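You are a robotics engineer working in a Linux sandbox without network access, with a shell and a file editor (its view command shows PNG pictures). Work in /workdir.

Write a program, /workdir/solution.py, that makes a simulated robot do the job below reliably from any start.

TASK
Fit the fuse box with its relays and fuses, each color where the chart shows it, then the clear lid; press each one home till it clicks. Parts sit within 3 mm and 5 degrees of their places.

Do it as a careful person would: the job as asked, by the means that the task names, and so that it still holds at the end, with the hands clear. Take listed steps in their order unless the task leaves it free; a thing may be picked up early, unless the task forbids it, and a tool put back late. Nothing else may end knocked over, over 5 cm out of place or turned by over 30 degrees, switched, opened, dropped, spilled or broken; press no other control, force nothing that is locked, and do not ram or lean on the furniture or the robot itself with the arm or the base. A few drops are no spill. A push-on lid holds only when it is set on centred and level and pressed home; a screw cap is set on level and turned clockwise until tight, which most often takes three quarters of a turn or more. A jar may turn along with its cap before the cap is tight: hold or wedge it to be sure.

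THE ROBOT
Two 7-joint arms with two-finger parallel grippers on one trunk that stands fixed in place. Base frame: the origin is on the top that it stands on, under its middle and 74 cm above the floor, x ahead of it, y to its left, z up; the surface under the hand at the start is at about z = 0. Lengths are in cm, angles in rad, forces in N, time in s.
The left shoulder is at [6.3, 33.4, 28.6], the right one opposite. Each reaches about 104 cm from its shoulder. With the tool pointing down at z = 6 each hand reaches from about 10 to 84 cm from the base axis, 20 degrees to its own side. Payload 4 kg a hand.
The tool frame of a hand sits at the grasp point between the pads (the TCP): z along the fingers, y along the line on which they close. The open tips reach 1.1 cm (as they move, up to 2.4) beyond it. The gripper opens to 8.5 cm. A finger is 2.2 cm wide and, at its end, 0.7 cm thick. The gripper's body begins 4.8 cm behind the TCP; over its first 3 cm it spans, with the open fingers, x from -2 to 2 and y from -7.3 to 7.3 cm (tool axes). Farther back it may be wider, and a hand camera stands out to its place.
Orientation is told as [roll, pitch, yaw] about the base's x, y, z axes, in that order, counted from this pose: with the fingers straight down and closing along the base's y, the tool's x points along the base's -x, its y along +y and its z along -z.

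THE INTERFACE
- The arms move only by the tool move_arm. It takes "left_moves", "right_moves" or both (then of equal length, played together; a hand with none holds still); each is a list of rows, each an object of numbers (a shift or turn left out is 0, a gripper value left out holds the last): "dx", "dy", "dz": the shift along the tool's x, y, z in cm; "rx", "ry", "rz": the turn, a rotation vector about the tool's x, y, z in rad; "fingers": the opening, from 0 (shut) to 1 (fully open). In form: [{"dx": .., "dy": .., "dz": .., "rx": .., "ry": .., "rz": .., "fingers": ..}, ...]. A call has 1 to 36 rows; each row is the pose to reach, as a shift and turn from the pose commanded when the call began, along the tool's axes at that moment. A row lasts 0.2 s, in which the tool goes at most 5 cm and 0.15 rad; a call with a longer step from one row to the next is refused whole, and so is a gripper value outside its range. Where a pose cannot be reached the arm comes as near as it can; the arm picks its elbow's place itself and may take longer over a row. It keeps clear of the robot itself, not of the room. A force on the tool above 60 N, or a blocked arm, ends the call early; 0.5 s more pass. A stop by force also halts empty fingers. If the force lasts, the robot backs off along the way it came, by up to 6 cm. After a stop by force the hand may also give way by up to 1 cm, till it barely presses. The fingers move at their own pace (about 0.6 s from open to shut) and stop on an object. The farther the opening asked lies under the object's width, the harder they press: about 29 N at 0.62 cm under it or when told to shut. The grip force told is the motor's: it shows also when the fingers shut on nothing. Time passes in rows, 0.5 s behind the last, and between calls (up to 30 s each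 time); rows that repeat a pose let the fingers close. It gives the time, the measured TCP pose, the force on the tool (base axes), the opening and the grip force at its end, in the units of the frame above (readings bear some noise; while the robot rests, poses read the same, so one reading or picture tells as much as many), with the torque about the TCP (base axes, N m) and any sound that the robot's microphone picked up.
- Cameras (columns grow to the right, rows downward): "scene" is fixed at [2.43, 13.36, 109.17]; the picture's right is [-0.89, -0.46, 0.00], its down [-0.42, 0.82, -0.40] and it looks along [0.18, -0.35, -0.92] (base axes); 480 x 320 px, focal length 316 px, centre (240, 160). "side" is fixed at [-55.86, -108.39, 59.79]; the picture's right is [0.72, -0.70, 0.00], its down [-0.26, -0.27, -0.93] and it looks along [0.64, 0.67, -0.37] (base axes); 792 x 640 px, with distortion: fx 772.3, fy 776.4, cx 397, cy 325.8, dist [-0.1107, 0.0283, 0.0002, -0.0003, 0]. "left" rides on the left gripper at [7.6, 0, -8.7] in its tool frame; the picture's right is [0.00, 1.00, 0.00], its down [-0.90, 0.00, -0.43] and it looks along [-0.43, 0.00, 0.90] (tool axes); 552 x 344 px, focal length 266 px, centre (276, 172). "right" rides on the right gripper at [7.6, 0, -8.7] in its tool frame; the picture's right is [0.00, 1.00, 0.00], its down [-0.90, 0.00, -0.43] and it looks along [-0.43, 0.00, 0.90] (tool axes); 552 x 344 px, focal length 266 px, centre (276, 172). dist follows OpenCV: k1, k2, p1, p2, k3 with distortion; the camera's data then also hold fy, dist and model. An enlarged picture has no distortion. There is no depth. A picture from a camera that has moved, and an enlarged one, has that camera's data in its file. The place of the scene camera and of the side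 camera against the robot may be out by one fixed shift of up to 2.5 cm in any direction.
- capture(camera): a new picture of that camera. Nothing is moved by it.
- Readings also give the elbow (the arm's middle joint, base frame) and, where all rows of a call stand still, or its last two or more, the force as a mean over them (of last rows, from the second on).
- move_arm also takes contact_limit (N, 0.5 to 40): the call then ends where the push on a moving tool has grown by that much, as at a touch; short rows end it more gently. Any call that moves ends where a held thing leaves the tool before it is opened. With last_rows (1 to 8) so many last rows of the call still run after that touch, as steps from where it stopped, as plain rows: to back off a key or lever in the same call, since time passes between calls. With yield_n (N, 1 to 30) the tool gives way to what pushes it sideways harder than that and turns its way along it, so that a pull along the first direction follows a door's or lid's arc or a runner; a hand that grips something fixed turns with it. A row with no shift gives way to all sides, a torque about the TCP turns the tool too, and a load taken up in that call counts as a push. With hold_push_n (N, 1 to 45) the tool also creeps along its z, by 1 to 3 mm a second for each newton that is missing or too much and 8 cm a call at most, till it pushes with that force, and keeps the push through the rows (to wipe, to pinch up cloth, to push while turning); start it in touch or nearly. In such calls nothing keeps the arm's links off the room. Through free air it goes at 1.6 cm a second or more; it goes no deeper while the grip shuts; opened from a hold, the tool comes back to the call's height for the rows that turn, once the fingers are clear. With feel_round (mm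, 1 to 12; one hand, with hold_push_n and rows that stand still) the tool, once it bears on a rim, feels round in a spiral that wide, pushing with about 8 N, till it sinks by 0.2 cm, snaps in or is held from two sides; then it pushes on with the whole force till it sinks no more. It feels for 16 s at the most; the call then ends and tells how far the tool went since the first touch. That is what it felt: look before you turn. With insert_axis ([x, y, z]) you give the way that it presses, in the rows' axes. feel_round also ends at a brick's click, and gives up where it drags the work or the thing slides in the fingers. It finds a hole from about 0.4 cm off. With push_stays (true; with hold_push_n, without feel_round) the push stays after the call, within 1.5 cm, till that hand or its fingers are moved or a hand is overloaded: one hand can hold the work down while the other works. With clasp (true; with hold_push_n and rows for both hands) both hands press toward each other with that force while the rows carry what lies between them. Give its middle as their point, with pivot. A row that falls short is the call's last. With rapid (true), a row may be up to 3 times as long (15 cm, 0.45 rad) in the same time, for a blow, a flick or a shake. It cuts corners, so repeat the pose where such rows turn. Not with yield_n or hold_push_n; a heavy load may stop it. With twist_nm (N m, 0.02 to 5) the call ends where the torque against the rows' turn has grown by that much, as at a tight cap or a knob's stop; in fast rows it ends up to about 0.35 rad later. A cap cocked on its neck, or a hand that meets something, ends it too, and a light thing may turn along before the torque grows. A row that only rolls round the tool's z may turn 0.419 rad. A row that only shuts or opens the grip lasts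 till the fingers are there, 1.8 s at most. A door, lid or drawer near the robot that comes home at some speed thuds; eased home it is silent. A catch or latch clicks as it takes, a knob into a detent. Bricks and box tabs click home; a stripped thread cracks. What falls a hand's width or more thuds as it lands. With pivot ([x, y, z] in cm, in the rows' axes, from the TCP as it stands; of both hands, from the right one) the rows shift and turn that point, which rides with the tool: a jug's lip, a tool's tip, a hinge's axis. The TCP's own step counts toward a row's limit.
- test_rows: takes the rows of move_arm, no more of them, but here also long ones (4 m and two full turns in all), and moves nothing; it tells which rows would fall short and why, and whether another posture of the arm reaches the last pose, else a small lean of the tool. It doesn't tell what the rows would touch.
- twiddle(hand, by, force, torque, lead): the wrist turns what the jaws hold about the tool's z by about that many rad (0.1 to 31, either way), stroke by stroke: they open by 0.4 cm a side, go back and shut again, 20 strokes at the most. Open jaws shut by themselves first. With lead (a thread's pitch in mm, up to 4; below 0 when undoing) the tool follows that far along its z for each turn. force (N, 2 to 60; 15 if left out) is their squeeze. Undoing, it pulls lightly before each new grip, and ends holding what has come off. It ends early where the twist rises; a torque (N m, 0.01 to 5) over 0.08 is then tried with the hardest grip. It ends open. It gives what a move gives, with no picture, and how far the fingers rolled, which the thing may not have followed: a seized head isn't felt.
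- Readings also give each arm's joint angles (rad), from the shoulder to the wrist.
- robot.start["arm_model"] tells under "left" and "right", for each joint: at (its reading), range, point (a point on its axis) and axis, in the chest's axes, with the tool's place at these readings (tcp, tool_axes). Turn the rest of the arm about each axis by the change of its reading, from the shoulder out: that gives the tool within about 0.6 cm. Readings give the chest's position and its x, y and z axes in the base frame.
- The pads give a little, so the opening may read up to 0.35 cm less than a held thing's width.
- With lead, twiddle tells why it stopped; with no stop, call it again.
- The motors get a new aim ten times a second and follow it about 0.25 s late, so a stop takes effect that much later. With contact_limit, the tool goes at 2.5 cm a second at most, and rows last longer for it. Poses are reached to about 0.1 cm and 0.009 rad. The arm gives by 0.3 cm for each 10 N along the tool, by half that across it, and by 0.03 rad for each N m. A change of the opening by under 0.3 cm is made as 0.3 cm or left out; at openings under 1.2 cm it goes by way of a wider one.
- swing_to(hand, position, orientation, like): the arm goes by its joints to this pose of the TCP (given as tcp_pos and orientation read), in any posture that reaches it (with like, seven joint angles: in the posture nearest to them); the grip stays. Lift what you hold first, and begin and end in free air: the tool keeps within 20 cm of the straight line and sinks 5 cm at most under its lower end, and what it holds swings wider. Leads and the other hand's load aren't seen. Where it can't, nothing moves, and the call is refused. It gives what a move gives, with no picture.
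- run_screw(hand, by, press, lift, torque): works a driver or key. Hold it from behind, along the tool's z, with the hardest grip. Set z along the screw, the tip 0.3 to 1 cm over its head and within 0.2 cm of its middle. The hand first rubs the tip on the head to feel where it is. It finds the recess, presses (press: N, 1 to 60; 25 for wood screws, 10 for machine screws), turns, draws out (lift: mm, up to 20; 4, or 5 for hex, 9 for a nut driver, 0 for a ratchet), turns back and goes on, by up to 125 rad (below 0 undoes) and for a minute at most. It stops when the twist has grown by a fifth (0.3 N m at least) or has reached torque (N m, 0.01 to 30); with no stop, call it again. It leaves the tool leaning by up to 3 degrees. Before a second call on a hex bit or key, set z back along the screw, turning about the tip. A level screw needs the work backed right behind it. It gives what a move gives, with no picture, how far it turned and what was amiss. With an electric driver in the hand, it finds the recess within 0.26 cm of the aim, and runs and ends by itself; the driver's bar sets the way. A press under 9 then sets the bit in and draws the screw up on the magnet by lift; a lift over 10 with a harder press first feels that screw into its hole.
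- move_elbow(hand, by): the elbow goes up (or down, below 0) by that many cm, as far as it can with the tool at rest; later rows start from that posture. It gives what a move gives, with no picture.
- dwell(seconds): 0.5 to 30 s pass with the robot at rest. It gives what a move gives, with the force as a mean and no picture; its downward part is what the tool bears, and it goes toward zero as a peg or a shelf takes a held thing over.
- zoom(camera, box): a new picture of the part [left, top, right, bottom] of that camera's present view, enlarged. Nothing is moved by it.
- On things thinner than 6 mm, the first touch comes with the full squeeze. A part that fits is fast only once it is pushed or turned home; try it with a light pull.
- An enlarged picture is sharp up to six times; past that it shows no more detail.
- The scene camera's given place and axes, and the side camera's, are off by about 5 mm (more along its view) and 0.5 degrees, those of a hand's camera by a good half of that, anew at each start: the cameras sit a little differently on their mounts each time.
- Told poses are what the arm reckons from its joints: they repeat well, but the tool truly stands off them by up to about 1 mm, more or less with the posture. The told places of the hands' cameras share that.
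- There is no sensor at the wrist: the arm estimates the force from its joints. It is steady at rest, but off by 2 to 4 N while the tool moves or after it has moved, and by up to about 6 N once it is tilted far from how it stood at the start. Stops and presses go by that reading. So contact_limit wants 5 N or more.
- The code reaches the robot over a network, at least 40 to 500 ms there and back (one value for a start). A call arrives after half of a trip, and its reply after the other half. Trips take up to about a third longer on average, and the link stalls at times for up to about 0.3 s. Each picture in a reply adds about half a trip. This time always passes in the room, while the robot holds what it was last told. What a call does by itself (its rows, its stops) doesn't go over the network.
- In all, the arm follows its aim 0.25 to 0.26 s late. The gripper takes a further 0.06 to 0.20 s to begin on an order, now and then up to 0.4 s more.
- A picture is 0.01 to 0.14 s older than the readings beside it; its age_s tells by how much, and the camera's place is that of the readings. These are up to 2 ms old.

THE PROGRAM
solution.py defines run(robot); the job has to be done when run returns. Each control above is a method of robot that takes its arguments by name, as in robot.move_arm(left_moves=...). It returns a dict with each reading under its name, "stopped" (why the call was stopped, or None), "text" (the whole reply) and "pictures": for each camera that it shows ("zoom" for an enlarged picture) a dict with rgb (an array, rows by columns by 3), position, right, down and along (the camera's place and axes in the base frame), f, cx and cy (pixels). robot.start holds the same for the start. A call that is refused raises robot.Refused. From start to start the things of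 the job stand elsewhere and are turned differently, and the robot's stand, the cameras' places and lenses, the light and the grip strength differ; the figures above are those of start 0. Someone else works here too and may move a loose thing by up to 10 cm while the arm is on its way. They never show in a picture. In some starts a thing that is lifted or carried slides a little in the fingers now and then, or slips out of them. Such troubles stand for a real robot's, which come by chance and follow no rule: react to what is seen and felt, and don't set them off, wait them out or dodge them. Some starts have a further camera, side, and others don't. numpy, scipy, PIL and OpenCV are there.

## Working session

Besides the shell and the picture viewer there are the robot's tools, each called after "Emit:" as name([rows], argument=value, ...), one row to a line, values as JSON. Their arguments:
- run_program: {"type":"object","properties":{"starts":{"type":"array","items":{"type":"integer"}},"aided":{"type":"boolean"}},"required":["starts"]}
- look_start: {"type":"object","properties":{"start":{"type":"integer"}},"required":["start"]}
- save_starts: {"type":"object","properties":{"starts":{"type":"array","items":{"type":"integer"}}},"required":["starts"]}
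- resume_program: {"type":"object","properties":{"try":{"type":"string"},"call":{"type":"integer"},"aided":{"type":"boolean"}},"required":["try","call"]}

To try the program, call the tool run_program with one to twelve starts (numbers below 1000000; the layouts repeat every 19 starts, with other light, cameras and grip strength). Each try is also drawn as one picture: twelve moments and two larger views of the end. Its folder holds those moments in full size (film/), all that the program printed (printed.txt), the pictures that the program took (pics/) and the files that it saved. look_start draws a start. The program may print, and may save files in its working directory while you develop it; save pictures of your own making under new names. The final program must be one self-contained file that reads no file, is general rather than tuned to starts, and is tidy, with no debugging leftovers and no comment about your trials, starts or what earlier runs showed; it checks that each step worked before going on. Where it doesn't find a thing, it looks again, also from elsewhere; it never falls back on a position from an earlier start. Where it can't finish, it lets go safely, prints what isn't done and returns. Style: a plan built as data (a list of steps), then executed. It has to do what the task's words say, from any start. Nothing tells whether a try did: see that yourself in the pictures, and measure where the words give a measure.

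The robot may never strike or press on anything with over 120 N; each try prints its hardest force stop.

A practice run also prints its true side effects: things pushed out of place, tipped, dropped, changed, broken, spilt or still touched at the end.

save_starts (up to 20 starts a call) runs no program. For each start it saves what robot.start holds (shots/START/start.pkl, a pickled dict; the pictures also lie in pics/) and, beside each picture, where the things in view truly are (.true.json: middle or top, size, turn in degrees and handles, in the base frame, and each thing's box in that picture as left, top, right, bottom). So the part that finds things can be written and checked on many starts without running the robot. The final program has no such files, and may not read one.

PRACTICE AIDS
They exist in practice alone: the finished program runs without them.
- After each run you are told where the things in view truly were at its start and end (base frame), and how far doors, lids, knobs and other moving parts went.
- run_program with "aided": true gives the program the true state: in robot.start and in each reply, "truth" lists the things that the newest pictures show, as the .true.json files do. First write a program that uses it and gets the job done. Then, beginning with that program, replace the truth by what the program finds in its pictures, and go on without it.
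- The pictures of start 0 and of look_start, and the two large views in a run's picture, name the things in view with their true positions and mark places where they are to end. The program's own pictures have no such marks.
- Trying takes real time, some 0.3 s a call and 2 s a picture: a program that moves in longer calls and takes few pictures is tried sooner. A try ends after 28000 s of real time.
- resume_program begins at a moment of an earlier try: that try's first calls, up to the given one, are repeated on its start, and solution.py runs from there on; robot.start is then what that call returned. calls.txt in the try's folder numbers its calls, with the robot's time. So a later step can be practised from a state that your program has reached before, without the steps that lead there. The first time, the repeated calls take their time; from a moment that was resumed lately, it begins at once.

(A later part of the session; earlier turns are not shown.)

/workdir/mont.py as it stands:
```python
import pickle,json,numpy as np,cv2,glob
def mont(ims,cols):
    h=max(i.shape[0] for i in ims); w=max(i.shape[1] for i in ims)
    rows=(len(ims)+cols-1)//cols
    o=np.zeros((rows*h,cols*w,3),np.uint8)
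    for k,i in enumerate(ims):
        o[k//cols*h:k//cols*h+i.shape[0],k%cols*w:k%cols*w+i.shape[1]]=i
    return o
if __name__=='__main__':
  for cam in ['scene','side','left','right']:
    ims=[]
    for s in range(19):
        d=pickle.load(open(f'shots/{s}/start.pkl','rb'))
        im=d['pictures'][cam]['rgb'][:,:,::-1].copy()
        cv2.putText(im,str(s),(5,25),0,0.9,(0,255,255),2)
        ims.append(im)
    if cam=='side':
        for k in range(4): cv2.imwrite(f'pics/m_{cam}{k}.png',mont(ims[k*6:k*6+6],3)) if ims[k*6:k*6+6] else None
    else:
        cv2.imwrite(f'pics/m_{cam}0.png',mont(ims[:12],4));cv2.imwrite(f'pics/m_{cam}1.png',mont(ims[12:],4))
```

Emit:
run_program(starts=[175,176,177,178,179,180,181,182,183,184,185,186])

```text
start 175: the program ran to its end; ended at 2617 s after 1165 calls; force stops 0; side effects: none; picture: runs/041_start175/film.png
truly, at the start (base frame, cm): green fuse middle [16.0, 16.9, 0.7], turned 54.0 degrees; pink fuse middle [26.0, -3.8, 0.7], turned 96.0 degrees; red fuse middle [14.3, 6.8, 0.7], turned -2.0 degrees; blue fuse middle [39.4, -16.1, 0.7], turned -16.0 degrees; yellow fuse middle [23.3, 12.5, 0.7], turned -110.0 degrees; blue fuse middle [39.1, 4.8, 0.7], turned -50.0 degrees; pink fuse middle [40.3, 10.2, 0.7], turned 110.0 degrees; yellow fuse middle [18.5, 10.6, 0.7], turned 92.0 degrees; red fuse middle [34.0, -6.3, 0.7], turned 48.0 degrees; green fuse middle [28.6, -21.5, 0.7], turned 86.0 degrees; gray relay middle [22.7, 49.5, 1.2], turned 125.0 degrees; orange relay middle [12.4, 64.5, 1.2], turned 141.0 degrees; white relay middle [16.8, 27.0, 1.2], turned 34.0 degrees; gray relay middle [25.8, 61.6, 1.2], turned -53.0 degrees; clear lid middle [50.3, 61.1, 2.9], turned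 -124.0 degrees; fuse chart middle [58.7, 22.6, 13.3], turned -88.0 degrees
truly, at the end (base frame, cm): green fuse middle [28.8, 34.2, 4.2], turned -90.0 degrees; pink fuse middle [24.4, 30.6, 4.2], turned -90.0 degrees; red fuse middle [28.8, 27.0, 4.2], turned -90.0 degrees; blue fuse middle [24.4, 34.2, 4.2], turned -91.0 degrees; yellow fuse middle [28.8, 19.8, 4.2], turned -90.0 degrees; blue fuse middle [28.8, 23.4, 4.2], turned -91.0 degrees; pink fuse middle [28.8, 30.6, 4.2], turned -90.0 degrees; yellow fuse middle [24.4, 27.0, 4.2], turned -90.0 degrees; red fuse middle [24.4, 23.4, 4.2], turned -91.0 degrees; green fuse middle [24.4, 19.8, 4.2], turned -90.0 degrees; gray relay middle [33.5, 34.2, 4.8], turned -90.0 degrees; orange relay middle [33.5, 29.4, 4.8], turned -90.0 degrees; white relay middle [33.5, 24.6, 4.8], turned -90.0 degrees; gray relay middle [33.5, 19.8, 4.8], turned -90.0 degrees; clear lid middle [29.0, 27.0, 6.2], turned -90.0 degrees; cork gasket middle [24.0, -68.0, 1.8], turned -90.0 degrees
fit socket 2: the fingers did not close on the orange relay
fit socket 2: the orange relay is not where it was
fit socket 2: the left hand did not get there: stopped in row 6 (left hand): the held thing left the tool; the commanded pose is now the measured one
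fit socket 3: the right hand did not get there: stopped (right hand): the held thing left the tool; the commanded pose is now the measured one
fit socket 3: the gray relay is not to be made out
fit socket 3: the left hand did not get there: stopped (left hand): the held thing left the tool; the commanded pose is now the measured one
fit socket 5: the left hand did not get there: stopped in row 10 (left hand): the held thing left the tool; the commanded pose is now the measured one
fit socket 10: the right hand did not get there: stopped (right hand): the held thing left the tool; the commanded pose is now the measured one
fit socket 11: the right hand did not get there: stopped (right hand): the held thing left the tool; the commanded pose is now the measured one
All parts and the lid have clicked home.

start 176: the program ran to its end; ended at 2142 s after 913 calls; force stops 0; side effects: none; picture: runs/041_start176/film.png
truly, at the start (base frame, cm): green fuse middle [14.0, 6.9, 0.7], turned -70.0 degrees; pink fuse middle [38.8, 12.8, 0.7], turned -61.0 degrees; red fuse middle [33.7, 12.7, 0.7], turned 171.0 degrees; blue fuse middle [15.0, -7.9, 0.7], turned 144.0 degrees; yellow fuse middle [15.7, 0.2, 0.7], turned 100.0 degrees; blue fuse middle [34.9, 1.6, 0.7], turned 25.0 degrees; pink fuse middle [52.2, 15.7, 0.7], turned -97.0 degrees; yellow fuse middle [34.4, -11.7, 0.7], turned 86.0 degrees; red fuse middle [62.1, 17.8, 0.7], turned 84.0 degrees; green fuse middle [26.3, 3.7, 0.7], turned -38.0 degrees; gray relay middle [61.2, 32.4, 1.2], turned -101.0 degrees; orange relay middle [88.1, 12.5, 1.2], turned 178.0 degrees; white relay middle [90.1, -5.6, 1.2], turned 122.0 degrees; gray relay middle [89.5, 19.9, 1.2], turned 31.0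 degrees; clear lid middle [76.3, 2.2, 2.9], turned -93.0 degrees; fuse chart middle [46.2, -28.6, 13.3], turned 168.0 degrees
truly, at the end (base frame, cm): green fuse middle [44.8, 10.6, 4.2], turned -179.0 degrees; pink fuse middle [55.6, 10.6, 4.2], turned -180.0 degrees; red fuse middle [52.0, 6.2, 4.2], turned -180.0 degrees; blue fuse middle [59.2, 10.6, 4.2], turned -180.0 degrees; yellow fuse middle [52.0, 10.6, 4.2], turned -180.0 degrees; blue fuse middle [48.4, 6.2, 4.2], turned 180.0 degrees; pink fuse middle [55.6, 6.2, 4.2], turned -180.0 degrees; yellow fuse middle [44.8, 6.2, 4.2], turned 180.0 degrees; red fuse middle [48.4, 10.6, 4.2], turned -179.0 degrees; green fuse middle [59.2, 6.2, 4.2], turned -180.0 degrees; gray relay middle [59.2, 1.5, 4.8], turned -180.0 degrees; orange relay middle [54.4, 1.5, 4.8], turned -180.0 degrees; white relay middle [49.6, 1.5, 4.8], turned 180.0 degrees; gray relay middle [44.8, 1.5, 4.8], turned -180.0 degrees; clear lid middle [52.0, 6.0, 6.2], turned -180.0 degrees
fit socket 1: the fingers did not close on the gray relay
fit socket 1: the gray relay is not where it was
fit socket 7: the left hand did not get there: stopped in row 7 (left hand): the held thing left the tool; the commanded pose is now the measured one
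fit the lid: the left hand did not get there: stopped in row 5 (left hand): the held thing left the tool; the commanded pose is now the measured one
All parts and the lid have clicked home.

start 177: the program ran to its end; ended at 1843 s after 833 calls; force stops 0; side effects: none; picture: runs/041_start177/film.png
truly, at the start (base frame, cm): green fuse middle [15.7, -11.3, 0.7], turned 131.0 degrees; pink fuse middle [26.0, -14.7, 0.7], turned -15.0 degrees; red fuse middle [4.3, -9.5, 0.7], turned -83.0 degrees; blue fuse middle [22.1, -26.9, 0.7], turned -170.0 degrees; yellow fuse middle [25.0, -19.5, 0.7], turned 65.0 degrees; blue fuse middle [7.2, 12.0, 0.7], turned -69.0 degrees; pink fuse middle [31.3, -33.9, 0.7], turned -166.0 degrees; yellow fuse middle [-1.5, -11.1, 0.7], turned -118.0 degrees; red fuse middle [36.2, 0.1, 0.7], turned -179.0 degrees; green fuse middle [33.1, -17.6, 0.7], turned -148.0 degrees; gray relay middle [32.1, 16.6, 1.2], turned 60.0 degrees; orange relay middle [13.9, 11.5, 1.2], turned 98.0 degrees; white relay middle [6.5, 20.0, 1.2], turned -15.0 degrees; gray relay middle [13.6, 2.7, 1.2], turned -16.0 degrees; clear lid middle [43.0, 33.6, 2.9], turned 144.0 degrees; fuse chart middle [54.5, -9.0, 13.3], turned -76.0 degrees
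truly, at the end (base frame, cm): green fuse middle [23.8, 9.2, 4.2], turned -90.0 degrees; pink fuse middle [23.8, 5.6, 4.2], turned -90.0 degrees; red fuse middle [19.4, -1.6, 4.2], turned -90.0 degrees; blue fuse middle [19.4, 9.2, 4.2], turned -90.0 degrees; yellow fuse middle [23.8, -5.2, 4.2], turned -90.0 degrees; blue fuse middle [23.8, -1.6, 4.2], turned -90.0 degrees; pink fuse middle [19.4, 5.6, 4.2], turned -90.0 degrees; yellow fuse middle [19.4, 2.0, 4.2], turned -90.0 degrees; red fuse middle [23.8, 2.0, 4.2], turned -90.0 degrees; green fuse middle [19.4, -5.2, 4.2], turned -90.0 degrees; gray relay middle [28.5, -5.2, 4.8], turned -90.0 degrees; orange relay middle [28.5, 4.4, 4.8], turned -90.0 degrees; white relay middle [28.5, -0.4, 4.8], turned -90.0 degrees; gray relay middle [28.5, 9.2, 4.8], turned -90.0 degrees; clear lid middle [24.0, 2.0, 6.2], turned 90.0 degrees
fit socket 12: the fingers did not close on the yellow fuse
fit socket 12: the yellow fuse is not where it was
All parts and the lid have clicked home.

start 178: the program ran to its end; ended at 2063 s after 824 calls; force stops 0; side effects: none; picture: runs/041_start178/film.png
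truly, at the start (base frame, cm): green fuse middle [20.7, -52.0, 0.7], turned 83.0 degrees; pink fuse middle [32.2, -27.6, 0.7], turned 6.0 degrees; red fuse middle [27.7, -37.4, 0.7], turned -61.0 degrees; blue fuse middle [23.6, -30.4, 0.7], turned 96.0 degrees; yellow fuse middle [37.1, -30.7, 0.7], turned -84.0 degrees; blue fuse middle [7.2, -46.3, 0.7], turned 99.0 degrees; pink fuse middle [39.6, -45.9, 0.7], turned -27.0 degrees; yellow fuse middle [6.3, -17.6, 0.7], turned 3.0 degrees; red fuse middle [14.7, -40.0, 0.7], turned -61.0 degrees; green fuse middle [17.7, -21.8, 0.7], turned 100.0 degrees; gray relay middle [32.8, 8.6, 1.2], turned -127.0 degrees; orange relay middle [39.4, -10.5, 1.2], turned -137.0 degrees; white relay middle [36.6, -0.7, 1.2], turned 144.0 degrees; gray relay middle [3.1, 10.1, 1.2], turned -15.0 degrees; clear lid middle [48.7, 26.3, 2.9], turned 11.0 degrees; fuse chart middle [57.9, -14.0, 13.3], turned -104.0 degrees
truly, at the end (base frame, cm): green fuse middle [19.4, -15.2, 4.2], turned -90.0 degrees; pink fuse middle [23.8, -4.4, 4.2], turned -90.0 degrees; red fuse middle [23.8, -8.0, 4.2], turned -90.0 degrees; blue fuse middle [23.8, -11.6, 4.2], turned -91.0 degrees; yellow fuse middle [19.4, -8.0, 4.2], turned -90.0 degrees; blue fuse middle [19.4, -0.8, 4.2], turned -91.0 degrees; pink fuse middle [19.4, -4.4, 4.2], turned -90.0 degrees; yellow fuse middle [23.8, -15.2, 4.2], turned -90.0 degrees; red fuse middle [19.4, -11.6, 4.2], turned -91.0 degrees; gray relay middle [28.5, -0.8, 4.8], turned -90.0 degrees; orange relay middle [28.5, -5.6, 4.8], turned -90.0 degrees; white relay middle [28.5, -10.4, 4.8], turned -90.0 degrees; gray relay middle [28.5, -15.2, 4.8], turned -90.0 degrees; clear lid middle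 [24.0, -8.0, 6.2], turned -90.0 degrees
fit socket 11: the pink fuse is not as it was
All parts and the lid have clicked home.

start 179: the program ran to its end; ended at 2365 s after 1112 calls; force stops 0; side effects: none; picture: runs/041_start179/film.png
truly, at the start (base frame, cm): green fuse middle [37.2, 30.6, 0.7], turned 176.0 degrees; pink fuse middle [29.3, -8.3, 0.7], turned 58.0 degrees; red fuse middle [1.0, 7.7, 0.7], turned 74.0 degrees; blue fuse middle [46.2, -7.6, 0.7], turned -84.0 degrees; yellow fuse middle [64.1, -3.1, 0.7], turned 90.0 degrees; blue fuse middle [36.6, -0.6, 0.7], turned -113.0 degrees; pink fuse middle [49.2, 22.2, 0.7], turned -139.0 degrees; yellow fuse middle [53.5, 27.9, 0.7], turned -179.0 degrees; red fuse middle [31.2, 11.8, 0.7], turned 138.0 degrees; green fuse middle [32.3, 5.5, 0.7], turned -80.0 degrees; gray relay middle [91.2, 17.3, 1.2], turned -176.0 degrees; orange relay middle [52.4, -8.5, 1.2], turned 84.0 degrees; white relay middle [57.8, 23.1, 1.2], turned 14.0 degrees; gray relay middle [74.8, 7.0, 1.2], turned -119.0 degrees; clear lid middle [82.3, -9.5, 2.9], turned -38.0 degrees; fuse chart middle [40.8, -27.0, 13.3], turned -178.0 degrees
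truly, at the end (base frame, cm): green fuse middle [44.8, 10.6, 4.2], turned 180.0 degrees; pink fuse middle [55.6, 10.6, 4.2], turned -180.0 degrees; red fuse middle [48.4, 10.6, 4.2], turned -180.0 degrees; blue fuse middle [48.4, 6.2, 4.2], turned 180.0 degrees; yellow fuse middle [44.8, 6.2, 4.2], turned 180.0 degrees; blue fuse middle [59.2, 10.6, 4.2], turned -180.0 degrees; pink fuse middle [55.6, 6.2, 4.2], turned 180.0 degrees; yellow fuse middle [52.0, 10.6, 4.2], turned 180.0 degrees; red fuse middle [52.0, 6.2, 4.2], turned 180.0 degrees; green fuse middle [59.2, 6.2, 4.2], turned 180.0 degrees; gray relay middle [44.8, 1.5, 4.8], turned 180.0 degrees; orange relay middle [54.4, 1.5, 4.8], turned 180.0 degrees; white relay middle [49.6, 1.5, 4.8], turned 180.0 degrees; gray relay middle [59.2, 1.5, 4.8], turned -180.0 degrees; clear lid middle [52.0, 6.0, 6.2], turned -180.0 degrees; fuse chart middle [40.8, -27.0, 13.3], turned -178.0 degrees
fit socket 4: the left hand did not get there: stopped in row 6 (left hand): the held thing left the tool; the commanded pose is now the measured one
fit socket 4: the gray relay did not go into its socket
fit socket 7: the left hand did not get there: stopped (left hand): the held thing left the tool; the commanded pose is now the measured one
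fit socket 8: the left hand did not get there: stopped (left hand): the held thing left the tool; the commanded pose is now the measured one
fit socket 9: the left hand did not get there: stopped (left hand): the held thing left the tool; the commanded pose is now the measured one
fit socket 13: the red fuse is not where it was
fit socket 13: the left hand did not get there: it fell short
fit socket 13: the spot for the red fuse is no longer free
fit socket 13: the spot for the red fuse is no longer free
fit socket 13: the spot for the red fuse is no longer free
fit socket 14: the left hand did not get there: stopped (left hand): the held thing left the tool; the commanded pose is now the measured one
fit socket 14: the left hand did not get there: stopped (left hand): the held thing left the tool; the commanded pose is now the measured one
fit the lid: the lid did not go into its socket
All parts and the lid have clicked home.

start 180: the program ran to its end; ended at 1942 s after 905 calls; force stops 0; side effects: none; picture: runs/041_start180/film.png
truly, at the start (base frame, cm): green fuse middle [23.6, -8.6, 0.7], turned -118.0 degrees; pink fuse middle [35.2, -11.5, 0.7], turned 177.0 degrees; red fuse middle [29.1, 23.4, 0.7], turned 135.0 degrees; blue fuse middle [26.2, 6.8, 0.7], turned -61.0 degrees; yellow fuse middle [34.7, 6.8, 0.7], turned 74.0 degrees; blue fuse middle [7.9, 6.5, 0.7], turned 76.0 degrees; pink fuse middle [33.6, 1.0, 0.7], turned 0.0 degrees; yellow fuse middle [25.8, -3.9, 0.7], turned 96.0 degrees; red fuse middle [37.7, 16.6, 0.7], turned 81.0 degrees; green fuse middle [40.8, -5.9, 0.7], turned 116.0 degrees; gray relay middle [72.8, 18.3, 1.2], turned 110.0 degrees; orange relay middle [40.8, 24.2, 1.2], turned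 -26.0 degrees; white relay middle [81.9, 34.4, 1.2], turned 67.0 degrees; gray relay middle [58.2, -4.3, 1.2], turned 20.0 degrees; clear lid middle [87.6, -2.6, 2.9], turned 79.0 degrees; fuse chart middle [53.0, -27.7, 13.3], turned -173.0 degrees
truly, at the end (base frame, cm): green fuse middle [44.8, 10.6, 4.2], turned 180.0 degrees; pink fuse middle [55.6, 10.6, 4.2], turned -180.0 degrees; red fuse middle [48.4, 10.6, 4.2], turned -180.0 degrees; blue fuse middle [48.4, 6.2, 4.2], turned -180.0 degrees; yellow fuse middle [44.8, 6.2, 4.2], turned -180.0 degrees; blue fuse middle [59.2, 10.6, 4.2], turned -180.0 degrees; pink fuse middle [55.6, 6.2, 4.2], turned -180.0 degrees; yellow fuse middle [52.0, 10.6, 4.2], turned -180.0 degrees; red fuse middle [52.0, 6.2, 4.2], turned 180.0 degrees; green fuse middle [59.2, 6.2, 4.2], turned -180.0 degrees; gray relay middle [44.8, 1.5, 4.8], turned -180.0 degrees; orange relay middle [54.4, 1.5, 4.9], turned -180.0 degrees; white relay middle [49.6, 1.5, 4.8], turned -180.0 degrees; gray relay middle [59.2, 1.5, 4.8], turned 180.0 degrees; clear lid middle [52.0, 6.0, 6.2], turned 180.0 degrees
fit socket 1: the left hand did not get there: stopped in row 6 (left hand): the held thing left the tool; the commanded pose is now the measured one
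fit socket 3: the left hand did not get there: stopped in row 6 (left hand): the held thing left the tool; the commanded pose is now the measured one
fit socket 6: the left hand did not get there: stopped in row 16 (left hand): the held thing left the tool; the commanded pose is now the measured one
fit the lid: the lid is not where it was
All parts and the lid have clicked home.

start 181: the program ran to its end; ended at 1784 s after 836 calls; force stops 0; side effects: none; picture: runs/041_start181/film.png
truly, at the start (base frame, cm): green fuse middle [41.8, -5.1, 0.7], turned 98.0 degrees; pink fuse middle [27.4, 27.6, 0.7], turned -174.0 degrees; red fuse middle [28.0, -12.3, 0.7], turned -9.0 degrees; blue fuse middle [33.2, 9.0, 0.7], turned 149.0 degrees; yellow fuse middle [46.9, -8.1, 0.7], turned -28.0 degrees; blue fuse middle [16.6, 14.5, 0.7], turned -162.0 degrees; pink fuse middle [20.5, -0.2, 0.7], turned -67.0 degrees; yellow fuse middle [39.6, 17.1, 0.7], turned -30.0 degrees; red fuse middle [24.7, 0.4, 0.7], turned -176.0 degrees; green fuse middle [6.4, 12.1, 0.7], turned -91.0 degrees; gray relay middle [72.4, 23.3, 1.2], turned 30.0 degrees; orange relay middle [53.1, 21.9, 1.2], turned 122.0 degrees; white relay middle [46.3, 26.5, 1.2], turned -136.0 degrees; gray relay middle [64.7, 15.3, 1.2], turned -85.0 degrees; clear lid middle [92.1, 4.8, 2.9], turned 30.0 degrees; fuse chart middle [56.9, -28.4, 13.3], turned 176.0 degrees
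truly, at the end (base frame, cm): green fuse middle [59.2, 6.2, 4.2], turned 180.0 degrees; pink fuse middle [55.6, 10.6, 4.2], turned -180.0 degrees; red fuse middle [48.4, 10.6, 4.2], turned 180.0 degrees; blue fuse middle [48.4, 6.2, 4.2], turned 179.0 degrees; yellow fuse middle [44.8, 6.2, 4.2], turned 180.0 degrees; blue fuse middle [59.2, 10.6, 4.2], turned 180.0 degrees; pink fuse middle [55.6, 6.2, 4.2], turned -180.0 degrees; yellow fuse middle [52.0, 10.6, 4.2], turned -180.0 degrees; red fuse middle [52.0, 6.2, 4.2], turned -180.0 degrees; green fuse middle [44.8, 10.6, 4.2], turned 180.0 degrees; gray relay middle [44.8, 1.5, 4.8], turned -180.0 degrees; orange relay middle [54.4, 1.5, 4.8], turned -180.0 degrees; white relay middle [49.6, 1.5, 4.8], turned -180.0 degrees; gray relay middle [59.2, 1.5, 4.8], turned 180.0 degrees; clear lid middle [52.0, 6.0, 6.2], turned -180.0 degrees
fit the lid: the lid did not go into its socket
All parts and the lid have clicked home.

start 182: the program ran to its end; ended at 2081 s after 901 calls; force stops 0; side effects: none; picture: runs/041_start182/film.png
truly, at the start (base frame, cm): green fuse middle [27.2, -7.7, 0.7], turned -107.0 degrees; pink fuse middle [14.3, 2.4, 0.7], turned -176.0 degrees; red fuse middle [20.3, 9.7, 0.7], turned -73.0 degrees; blue fuse middle [43.7, -7.9, 0.7], turned -7.0 degrees; yellow fuse middle [35.0, -4.9, 0.7], turned 86.0 degrees; blue fuse middle [50.5, 17.3, 0.7], turned 86.0 degrees; pink fuse middle [31.2, 12.0, 0.7], turned 67.0 degrees; yellow fuse middle [27.7, 26.0, 0.7], turned -15.0 degrees; red fuse middle [9.9, 14.9, 0.7], turned -5.0 degrees; green fuse middle [22.1, 26.1, 0.7], turned -78.0 degrees; gray relay middle [87.3, 27.7, 1.2], turned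 -18.0 degrees; orange relay middle [56.9, 22.5, 1.2], turned -25.0 degrees; white relay middle [95.7, 6.0, 1.2], turned 72.0 degrees; gray relay middle [73.0, 17.0, 1.2], turned 29.0 degrees; clear lid middle [79.7, 1.0, 2.9], turned 99.0 degrees; fuse chart middle [46.1, -29.0, 13.3], turned 169.0 degrees
truly, at the end (base frame, cm): green fuse middle [59.2, 6.2, 4.2], turned -180.0 degrees; pink fuse middle [55.6, 10.6, 4.2], turned -180.0 degrees; red fuse middle [52.0, 6.2, 4.2], turned -180.0 degrees; blue fuse middle [59.2, 10.6, 4.2], turned 180.0 degrees; yellow fuse middle [44.8, 6.2, 4.2], turned -180.0 degrees; blue fuse middle [48.4, 6.2, 4.2], turned 180.0 degrees; pink fuse middle [55.6, 6.2, 4.2], turned -180.0 degrees; yellow fuse middle [52.0, 10.6, 4.2], turned -180.0 degrees; red fuse middle [48.4, 10.6, 4.2], turned 180.0 degrees; green fuse middle [44.8, 10.6, 4.2], turned -180.0 degrees; gray relay middle [44.8, 1.5, 4.8], turned -180.0 degrees; orange relay middle [54.4, 1.5, 4.8], turned -180.0 degrees; white relay middle [49.6, 1.5, 4.8], turned 180.0 degrees; gray relay middle [59.2, 1.5, 4.8], turned 180.0 degrees; clear lid middle [52.0, 6.0, 6.2], turned 180.0 degrees
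fit socket 1: the gray relay did not go into its socket
fit socket 4: the fingers did not close on the gray relay
fit socket 4: the gray relay is not where it was
fit socket 9: the yellow fuse is not as it was
All parts and the lid have clicked home.

start 183: the program ran to its end; ended at 2042 s after 923 calls; force stops 0; side effects: none; picture: runs/041_start183/film.png
truly, at the start (base frame, cm): green fuse middle [27.0, 2.5, 0.7], turned 175.0 degrees; pink fuse middle [31.7, 3.4, 0.7], turned -108.0 degrees; red fuse middle [27.0, 8.8, 0.7], turned 88.0 degrees; blue fuse middle [51.4, 15.4, 0.7], turned -113.0 degrees; yellow fuse middle [34.2, 14.1, 0.7], turned 12.0 degrees; blue fuse middle [21.8, 3.4, 0.7], turned -135.0 degrees; pink fuse middle [43.2, -4.6, 0.7], turned 138.0 degrees; yellow fuse middle [11.4, 7.8, 0.7], turned -152.0 degrees; red fuse middle [34.7, -1.0, 0.7], turned 176.0 degrees; green fuse middle [36.3, 30.1, 0.7], turned -59.0 degrees; gray relay middle [63.1, -3.8, 1.2], turned -57.0 degrees; orange relay middle [48.1, 30.3, 1.2], turned 17.0 degrees; white relay middle [72.3, 30.0, 1.2], turned 126.0 degrees; gray relay middle [61.0, 23.5, 1.2], turned 61.0 degrees; clear lid middle [84.8, -2.3, 2.9], turned 19.0 degrees; fuse chart middle [55.7, -25.5, 13.3], turned -177.0 degrees
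truly, at the end (base frame, cm): green fuse middle [59.2, 6.2, 4.2], turned 180.0 degrees; pink fuse middle [55.6, 10.6, 4.2], turned -180.0 degrees; red fuse middle [48.4, 10.6, 4.2], turned -180.0 degrees; blue fuse middle [48.4, 6.2, 4.2], turned -180.0 degrees; yellow fuse middle [44.8, 6.2, 4.2], turned 180.0 degrees; blue fuse middle [59.2, 10.6, 4.2], turned 180.0 degrees; pink fuse middle [55.6, 6.2, 4.2], turned -180.0 degrees; yellow fuse middle [52.0, 10.6, 4.2], turned -180.0 degrees; red fuse middle [52.0, 6.2, 4.2], turned -180.0 degrees; green fuse middle [44.8, 10.6, 4.2], turned 180.0 degrees; gray relay middle [59.2, 1.5, 4.8], turned -180.0 degrees; orange relay middle [54.4, 1.5, 4.8], turned -180.0 degrees; white relay middle [49.6, 1.5, 4.8], turned 180.0 degrees; gray relay middle [44.8, 1.5, 4.8], turned 180.0 degrees; clear lid middle [52.0, 6.0, 6.2], turned 180.0 degrees
fit socket 2: the right hand did not get there: stopped in row 1 (right hand): the held thing left the tool; the commanded pose is now the measured one
fit socket 6: the right hand did not get there: stopped (right hand): the held thing left the tool; the commanded pose is now the measured one
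fit socket 8: the blue fuse is not as it was
fit socket 14: the right hand did not get there: it fell short
All parts and the lid have clicked home.

start 184: the program ran to its end; ended at 1968 s after 810 calls; force stops 0; side effects: none; picture: runs/041_start184/film.png
truly, at the start (base frame, cm): green fuse middle [46.0, -13.0, 0.7], turned -14.0 degrees; pink fuse middle [40.1, -18.9, 0.7], turned -60.0 degrees; red fuse middle [22.0, -27.9, 0.7], turned 145.0 degrees; blue fuse middle [29.0, -35.1, 0.7], turned -99.0 degrees; yellow fuse middle [29.5, -29.7, 0.7], turned -126.0 degrees; blue fuse middle [33.6, -42.0, 0.7], turned -149.0 degrees; pink fuse middle [4.3, -21.7, 0.7], turned -114.0 degrees; yellow fuse middle [38.7, -52.6, 0.7], turned 176.0 degrees; red fuse middle [10.9, -45.6, 0.7], turned 26.0 degrees; green fuse middle [41.6, -23.2, 0.7], turned 67.0 degrees; gray relay middle [9.4, 21.3, 1.2], turned -62.0 degrees; orange relay middle [39.2, 5.5, 1.2], turned -170.0 degrees; white relay middle [23.1, 35.8, 1.2], turned 140.0 degrees; gray relay middle [18.3, 6.3, 1.2], turned -3.0 degrees; clear lid middle [41.6, 20.4, 2.9], turned -4.0 degrees; fuse chart middle [60.5, -12.3, 13.3], turned -91.0 degrees
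truly, at the end (base frame, cm): green fuse middle [28.8, -0.8, 4.2], turned -90.0 degrees; pink fuse middle [28.8, -4.4, 4.2], turned -89.0 degrees; red fuse middle [28.8, -8.0, 4.2], turned -90.0 degrees; blue fuse middle [28.8, -11.6, 4.2], turned -90.0 degrees; yellow fuse middle [28.8, -15.2, 4.2], turned -90.0 degrees; blue fuse middle [24.4, -0.8, 4.2], turned -90.0 degrees; pink fuse middle [24.4, -4.4, 4.2], turned -90.0 degrees; yellow fuse middle [24.4, -8.0, 4.2], turned -90.0 degrees; red fuse middle [24.4, -11.6, 4.2], turned -90.0 degrees; green fuse middle [24.4, -15.2, 4.2], turned -90.0 degrees; gray relay middle [33.5, -15.2, 4.8], turned -90.0 degrees; orange relay middle [33.5, -5.6, 4.8], turned -90.0 degrees; white relay middle [33.5, -10.4, 4.8], turned -90.0 degrees; gray relay middle [33.5, -0.8, 4.8], turned -90.0 degrees; clear lid middle [29.0, -8.0, 6.2], turned -90.0 degrees
fit socket 3: the fingers did not close on the white relay
fit socket 3: the white relay is not where it was
All parts and the lid have clicked home.

start 185: the program ran to its end; ended at 2016 s after 932 calls; force stops 0; side effects: none; picture: runs/041_start185/film.png
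truly, at the start (base frame, cm): green fuse middle [43.8, 29.5, 0.7], turned -31.0 degrees; pink fuse middle [30.1, -8.3, 0.7], turned 153.0 degrees; red fuse middle [33.6, 8.9, 0.7], turned -22.0 degrees; blue fuse middle [20.0, 28.7, 0.7], turned 62.0 degrees; yellow fuse middle [30.7, 18.6, 0.7], turned -110.0 degrees; blue fuse middle [48.1, -5.3, 0.7], turned 104.0 degrees; pink fuse middle [35.5, -9.2, 0.7], turned -25.0 degrees; yellow fuse middle [37.8, -3.5, 0.7], turned 96.0 degrees; red fuse middle [27.8, 1.4, 0.7], turned 95.0 degrees; green fuse middle [38.8, 12.0, 0.7], turned -78.0 degrees; gray relay middle [73.6, 10.9, 1.2], turned 140.0 degrees; orange relay middle [60.6, -7.6, 1.2], turned -166.0 degrees; white relay middle [70.8, -1.5, 1.2], turned 84.0 degrees; gray relay middle [52.3, 16.6, 1.2], turned 162.0 degrees; clear lid middle [90.9, 3.5, 2.9], turned -23.0 degrees; fuse chart middle [44.1, -26.7, 13.3], turned 172.0 degrees
truly, at the end (base frame, cm): green fuse middle [44.8, 10.6, 4.2], turned -180.0 degrees; pink fuse middle [55.6, 10.6, 4.2], turned -180.0 degrees; red fuse middle [52.0, 6.2, 4.2], turned 180.0 degrees; blue fuse middle [59.2, 10.6, 4.2], turned -180.0 degrees; yellow fuse middle [52.0, 10.6, 4.2], turned -180.0 degrees; blue fuse middle [48.4, 6.2, 4.2], turned 180.0 degrees; pink fuse middle [55.6, 6.2, 4.2], turned 179.0 degrees; yellow fuse middle [44.8, 6.2, 4.2], turned 180.0 degrees; red fuse middle [48.4, 10.6, 4.2], turned 180.0 degrees; green fuse middle [59.2, 6.2, 4.2], turned 180.0 degrees; gray relay middle [44.8, 1.5, 4.8], turned 180.0 degrees; orange relay middle [54.4, 1.5, 4.8], turned -180.0 degrees; white relay middle [49.6, 1.5, 4.8], turned -180.0 degrees; gray relay middle [59.2, 1.5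, 4.8], turned -180.0 degrees; clear lid middle [52.0, 6.0, 6.2], turned -180.0 degrees
fit socket 1: the fingers did not close on the gray relay
fit socket 1: the gray relay is not where it was
fit socket 4: the gray relay did not go into its socket
fit socket 6: the spot for the pink fuse is no longer free
fit socket 7: the left hand did not get there: stopped in row 5 (left hand): the held thing left the tool; the commanded pose is now the measured one
fit socket 11: the left hand did not get there: stopped (left hand): the held thing left the tool; the commanded pose is now the measured one
All parts and the lid have clicked home.

start 186: the program ran to its end; ended at 2494 s after 1026 calls; force stops 0; side effects: none; picture: runs/041_start186/film.png
truly, at the start (base frame, cm): green fuse middle [9.1, -4.1, 0.7], turned 177.0 degrees; pink fuse middle [42.4, 8.3, 0.7], turned 123.0 degrees; red fuse middle [9.5, -18.8, 0.7], turned 19.0 degrees; blue fuse middle [45.8, 2.8, 0.7], turned -178.0 degrees; yellow fuse middle [41.7, 20.1, 0.7], turned 154.0 degrees; blue fuse middle [32.1, -34.4, 0.7], turned -72.0 degrees; pink fuse middle [35.9, -8.7, 0.7], turned -142.0 degrees; yellow fuse middle [37.5, 2.6, 0.7], turned -32.0 degrees; red fuse middle [23.0, -10.7, 0.7], turned -30.0 degrees; green fuse middle [21.7, -2.9, 0.7], turned -153.0 degrees; gray relay middle [15.4, 37.1, 1.2], turned 41.0 degrees; orange relay middle [10.8, 13.9, 1.2], turned -66.0 degrees; white relay middle [40.3, 40.7, 1.2], turned -109.0 degrees; gray relay middle [45.2, 27.3, 1.2], turned -118.0 degrees; clear lid middle [39.0, 57.8, 2.9], turned 118.0 degrees; fuse chart middle [63.1, 6.5, 13.3], turned -100.0 degrees
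truly, at the end (base frame, cm): green fuse middle [24.4, 9.8, 4.2], turned -90.0 degrees; pink fuse middle [24.4, 20.6, 4.2], turned -90.0 degrees; red fuse middle [24.4, 13.4, 4.2], turned -89.0 degrees; blue fuse middle [28.8, 13.4, 4.2], turned -90.0 degrees; yellow fuse middle [28.8, 9.8, 4.2], turned -90.0 degrees; blue fuse middle [24.4, 24.2, 4.2], turned -90.0 degrees; pink fuse middle [28.8, 20.6, 4.2], turned -90.0 degrees; yellow fuse middle [24.4, 17.0, 4.2], turned -90.0 degrees; red fuse middle [28.8, 17.0, 4.2], turned -90.0 degrees; green fuse middle [28.8, 24.2, 4.2], turned -90.0 degrees; gray relay middle [33.5, 9.8, 4.8], turned -90.0 degrees; orange relay middle [33.5, 19.4, 4.8], turned -90.0 degrees; white relay middle [33.5, 14.6, 4.8], turned -90.0 degrees; gray relay middle [33.5, 24.2, 4.8], turned -90.0 degrees; clear lid middle [29.0, 17.0, 6.2], turned 90.0 degrees
fit socket 2: the right hand did not get there: stopped (right hand): the held thing left the tool; the commanded pose is now the measured one
fit socket 6: the right hand did not get there: stopped (right hand): the held thing left the tool; the commanded pose is now the measured one
fit socket 11: the right hand did not get there: stopped in row 12 (right hand): the held thing left the tool; the commanded pose is now the measured one
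fit socket 11: the fingers did not close on the pink fuse
fit socket 11: the right hand did not get there: stopped (right hand): the held thing left the tool; the commanded pose is now the measured one
fit socket 12: the right hand did not get there: stopped in row 5 (right hand): the held thing left the tool; the commanded pose is now the measured one
All parts and the lid have clicked home.
```

```bash
cd /workdir && cmp solution.py solution_final6.py && echo same && ls runs/041_start178/pics | tail -40 && cat runs/041_start178/printed.txt | tail -40 && cat m.py
```

```text
same
814_right.json
814_right.png
815_zoom.json
815_zoom.png
824_right.json
824_right.png
833_left.json
833_left.png
834_zoom.json
834_zoom.png
840_left.json
840_left.png
841_zoom.json
841_zoom.png
848_left.json
848_left.png
849_zoom.json
849_zoom.png
851_left.json
851_left.png
852_zoom.json
852_zoom.png
854_left.json
854_left.png
855_zoom.json
855_zoom.png
858_left.json
858_left.png
859_zoom.json
859_zoom.png
867_left.json
867_left.png
874_left.json
874_left.png
875_zoom.json
875_zoom.png
881_left.json
881_left.png
882_zoom.json
882_zoom.png
fit socket 11: the pink fuse is not as it was
All parts and the lid have clicked home.
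#!/usr/bin/env python3
"montage: m.py out cols scale files..."
import sys,cv2,numpy as np,os
from mont import mont
out,cols,sc=sys.argv[1],int(sys.argv[2]),float(sys.argv[3])
ims=[]
if os.path.exists(out): os.remove(out)
for f in filter(os.path.exists,sys.argv[4:]):
    i=cv2.imread(f); i=cv2.resize(i,None,fx=sc,fy=sc,interpolation=cv2.INTER_AREA if sc<1 else cv2.INTER_CUBIC)
    cv2.putText(i,os.path.basename(f)[:-4],(3,14),0,0.45,(0,255,255),1); ims.append(i)
cv2.imwrite(out,mont(ims,cols))
```

```bash
cd /workdir && P=runs/041_start178/pics && python3 m.py pics/a.png 3 0.7 $P/834_zoom.png $P/841_zoom.png $P/849_zoom.png $P/852_zoom.png $P/855_zoom.png $P/859_zoom.png $P/875_zoom.png $P/882_zoom.png && ls runs/041_start178 runs/041_start178/film; tail -70 runs/041_start178/calls.txt | cut -c1-160
```

```text
runs/041_start178:
calls.txt
film
film.png
pics
printed.txt
solution.py

runs/041_start178/film:
00_0s.png
01_52s.png
02_113s.png
03_190s.png
04_305s.png
05_480s.png
06_712s.png
07_887s.png
08_1101s.png
09_1433s.png
10_1766s.png
11_2063s.png
755 1888.5 s move_arm
756 1890.5 s swing_to
757 1893.8 s swing_to
758 1897.0 s swing_to
759 1898.7 s swing_to
760 1899.1 s capture
761 1903.2 s move_arm
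762 1907.1 s move_arm
763 1908.5 s move_arm
764 1910.4 s move_arm
765 1912.2 s move_arm
766 1916.6 s swing_to
767 1921.0 s swing_to
768 1925.2 s swing_to
769 1925.6 s capture
770 1926.3 s zoom
771 1930.9 s move_arm
772 1932.5 s move_arm
773 1934.0 s move_arm
774 1935.9 s move_arm
775 1942.9 s swing_to
776 1943.2 s capture
777 1943.8 s zoom
778 1948.1 s move_arm
779 1951.1 s move_arm
780 1955.9 s move_arm
781 1957.3 s move_arm
782 1959.2 s move_arm
783 1959.5 s capture
784 1960.1 s zoom
785 1964.0 s swing_to
786 1964.3 s capture
787 1964.9 s zoom
788 1968.1 s swing_to
789 1968.5 s capture
790 1969.0 s zoom
791 1973.3 s move_arm
792 1977.5 s swing_to
793 1977.8 s capture
794 1978.5 s zoom
795 1982.8 s move_arm
796 1986.5 s move_arm
797 1988.0 s move_arm
798 1990.2 s move_arm
799 1993.4 s swing_to
800 1997.1 s swing_to
801 1998.6 s swing_to
802 1999.0 s capture
803 2003.1 s move_arm
804 2011.1 s move_arm
805 2012.5 s move_arm
806 2014.8 s move_arm
807 2016.4 s move_arm
808 2018.6 s swing_to
809 2018.9 s capture
810 2019.6 s zoom
811 2023.9 s move_arm
812 2027.8 s move_arm
813 2029.4 s move_arm
814 2031.8 s move_arm
815 2035.3 s swing_to
816 2035.7 s capture
817 2036.3 s zoom
818 2040.7 s move_arm
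819 2048.4 s move_arm
820 2053.1 s move_arm
821 2054.5 s move_arm
822 2056.8 s move_arm
823 2059.8 s swing_to
824 2063.2 s swing_to
```

View /workdir/pics/a.png

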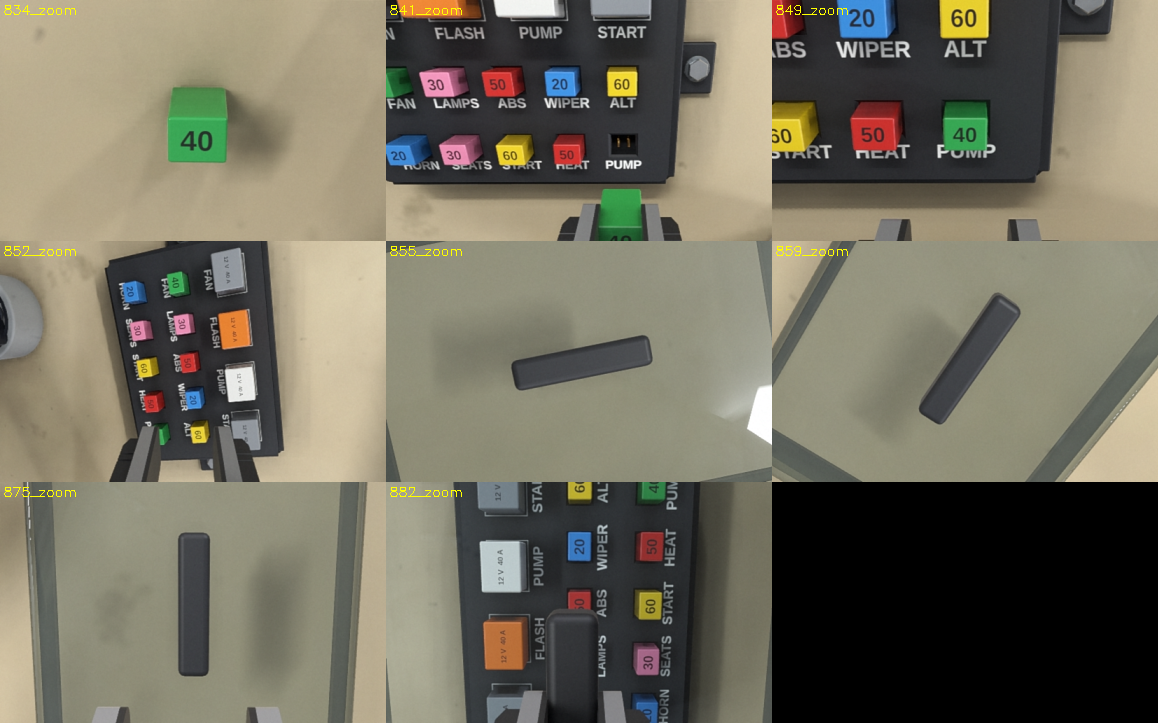

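View /workdir/runs/041_start178/film.png

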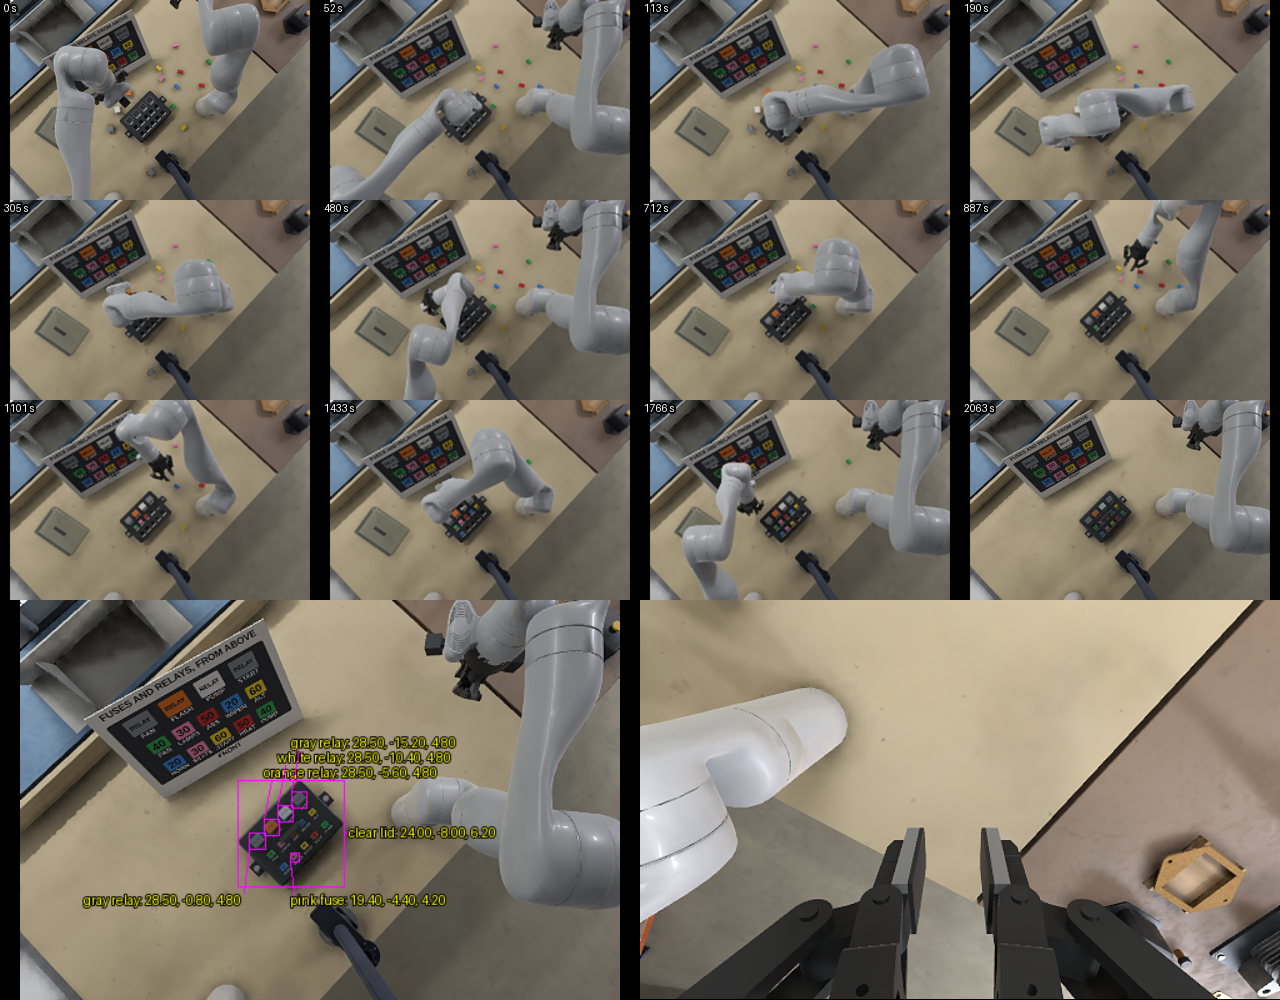

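```bash
cd /workdir && P=runs/036_start163/pics && ls $P/*_zoom.png | sort -V | tail -9 | xargs python3 m.py pics/b.png 3 0.7; cat runs/036_start163/printed.txt | tail; for s in 175 176 177 178 179 180 181 182 183 184 185 186; do echo "== $s"; cat runs/041_start$s/printed.txt | cut -c1-140; done
```

```text
fit the lid: the left hand did not get there: stopped in row 6 (left hand): the held thing left the tool; the commanded pose is now the measured one
All parts and the lid have clicked home.
== 175
fit socket 2: the fingers did not close on the orange relay
fit socket 2: the orange relay is not where it was
fit socket 2: the left hand did not get there: stopped in row 6 (left hand): the held thing left the tool; the commanded pose is now the mea
fit socket 3: the right hand did not get there: stopped (right hand): the held thing left the tool; the commanded pose is now the measured o
fit socket 3: the gray relay is not to be made out
fit socket 3: the left hand did not get there: stopped (left hand): the held thing left the tool; the commanded pose is now the measured one
fit socket 5: the left hand did not get there: stopped in row 10 (left hand): the held thing left the tool; the commanded pose is now the me
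fit socket 10: the right hand did not get there: stopped (right hand): the held thing left the tool; the commanded pose is now the measured 
fit socket 11: the right hand did not get there: stopped (right hand): the held thing left the tool; the commanded pose is now the measured 
All parts and the lid have clicked home.
== 176
fit socket 1: the fingers did not close on the gray relay
fit socket 1: the gray relay is not where it was
fit socket 7: the left hand did not get there: stopped in row 7 (left hand): the held thing left the tool; the commanded pose is now the mea
fit the lid: the left hand did not get there: stopped in row 5 (left hand): the held thing left the tool; the commanded pose is now the meas
All parts and the lid have clicked home.
== 177
fit socket 12: the fingers did not close on the yellow fuse
fit socket 12: the yellow fuse is not where it was
All parts and the lid have clicked home.
== 178
fit socket 11: the pink fuse is not as it was
All parts and the lid have clicked home.
== 179
fit socket 4: the left hand did not get there: stopped in row 6 (left hand): the held thing left the tool; the commanded pose is now the mea
fit socket 4: the gray relay did not go into its socket
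fit socket 7: the left hand did not get there: stopped (left hand): the held thing left the tool; the commanded pose is now the measured one
fit socket 8: the left hand did not get there: stopped (left hand): the held thing left the tool; the commanded pose is now the measured one
fit socket 9: the left hand did not get there: stopped (left hand): the held thing left the tool; the commanded pose is now the measured one
fit socket 13: the red fuse is not where it was
fit socket 13: the left hand did not get there: it fell short
fit socket 13: the spot for the red fuse is no longer free
fit socket 13: the spot for the red fuse is no longer free
fit socket 13: the spot for the red fuse is no longer free
fit socket 14: the left hand did not get there: stopped (left hand): the held thing left the tool; the commanded pose is now the measured on
fit socket 14: the left hand did not get there: stopped (left hand): the held thing left the tool; the commanded pose is now the measured on
fit the lid: the lid did not go into its socket
All parts and the lid have clicked home.
== 180
fit socket 1: the left hand did not get there: stopped in row 6 (left hand): the held thing left the tool; the commanded pose is now the mea
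fit socket 3: the left hand did not get there: stopped in row 6 (left hand): the held thing left the tool; the commanded pose is now the mea
fit socket 6: the left hand did not get there: stopped in row 16 (left hand): the held thing left the tool; the commanded pose is now the me
fit the lid: the lid is not where it was
All parts and the lid have clicked home.
== 181
fit the lid: the lid did not go into its socket
All parts and the lid have clicked home.
== 182
fit socket 1: the gray relay did not go into its socket
fit socket 4: the fingers did not close on the gray relay
fit socket 4: the gray relay is not where it was
fit socket 9: the yellow fuse is not as it was
All parts and the lid have clicked home.
== 183
fit socket 2: the right hand did not get there: stopped in row 1 (right hand): the held thing left the tool; the commanded pose is now the m
fit socket 6: the right hand did not get there: stopped (right hand): the held thing left the tool; the commanded pose is now the measured o
fit socket 8: the blue fuse is not as it was
fit socket 14: the right hand did not get there: it fell short
All parts and the lid have clicked home.
== 184
fit socket 3: the fingers did not close on the white relay
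fit socket 3: the white relay is not where it was
All parts and the lid have clicked home.
== 185
fit socket 1: the fingers did not close on the gray relay
fit socket 1: the gray relay is not where it was
fit socket 4: the gray relay did not go into its socket
fit socket 6: the spot for the pink fuse is no longer free
fit socket 7: the left hand did not get there: stopped in row 5 (left hand): the held thing left the tool; the commanded pose is now the mea
fit socket 11: the left hand did not get there: stopped (left hand): the held thing left the tool; the commanded pose is now the measured on
All parts and the lid have clicked home.
== 186
fit socket 2: the right hand did not get there: stopped (right hand): the held thing left the tool; the commanded pose is now the measured o
fit socket 6: the right hand did not get there: stopped (right hand): the held thing left the tool; the commanded pose is now the measured o
fit socket 11: the right hand did not get there: stopped in row 12 (right hand): the held thing left the tool; the commanded pose is now the
fit socket 11: the fingers did not close on the pink fuse
fit socket 11: the right hand did not get there: stopped (right hand): the held thing left the tool; the commanded pose is now the measured 
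fit socket 12: the right hand did not get there: stopped in row 5 (right hand): the held thing left the tool; the commanded pose is now the 
All parts and the lid have clicked home.
```

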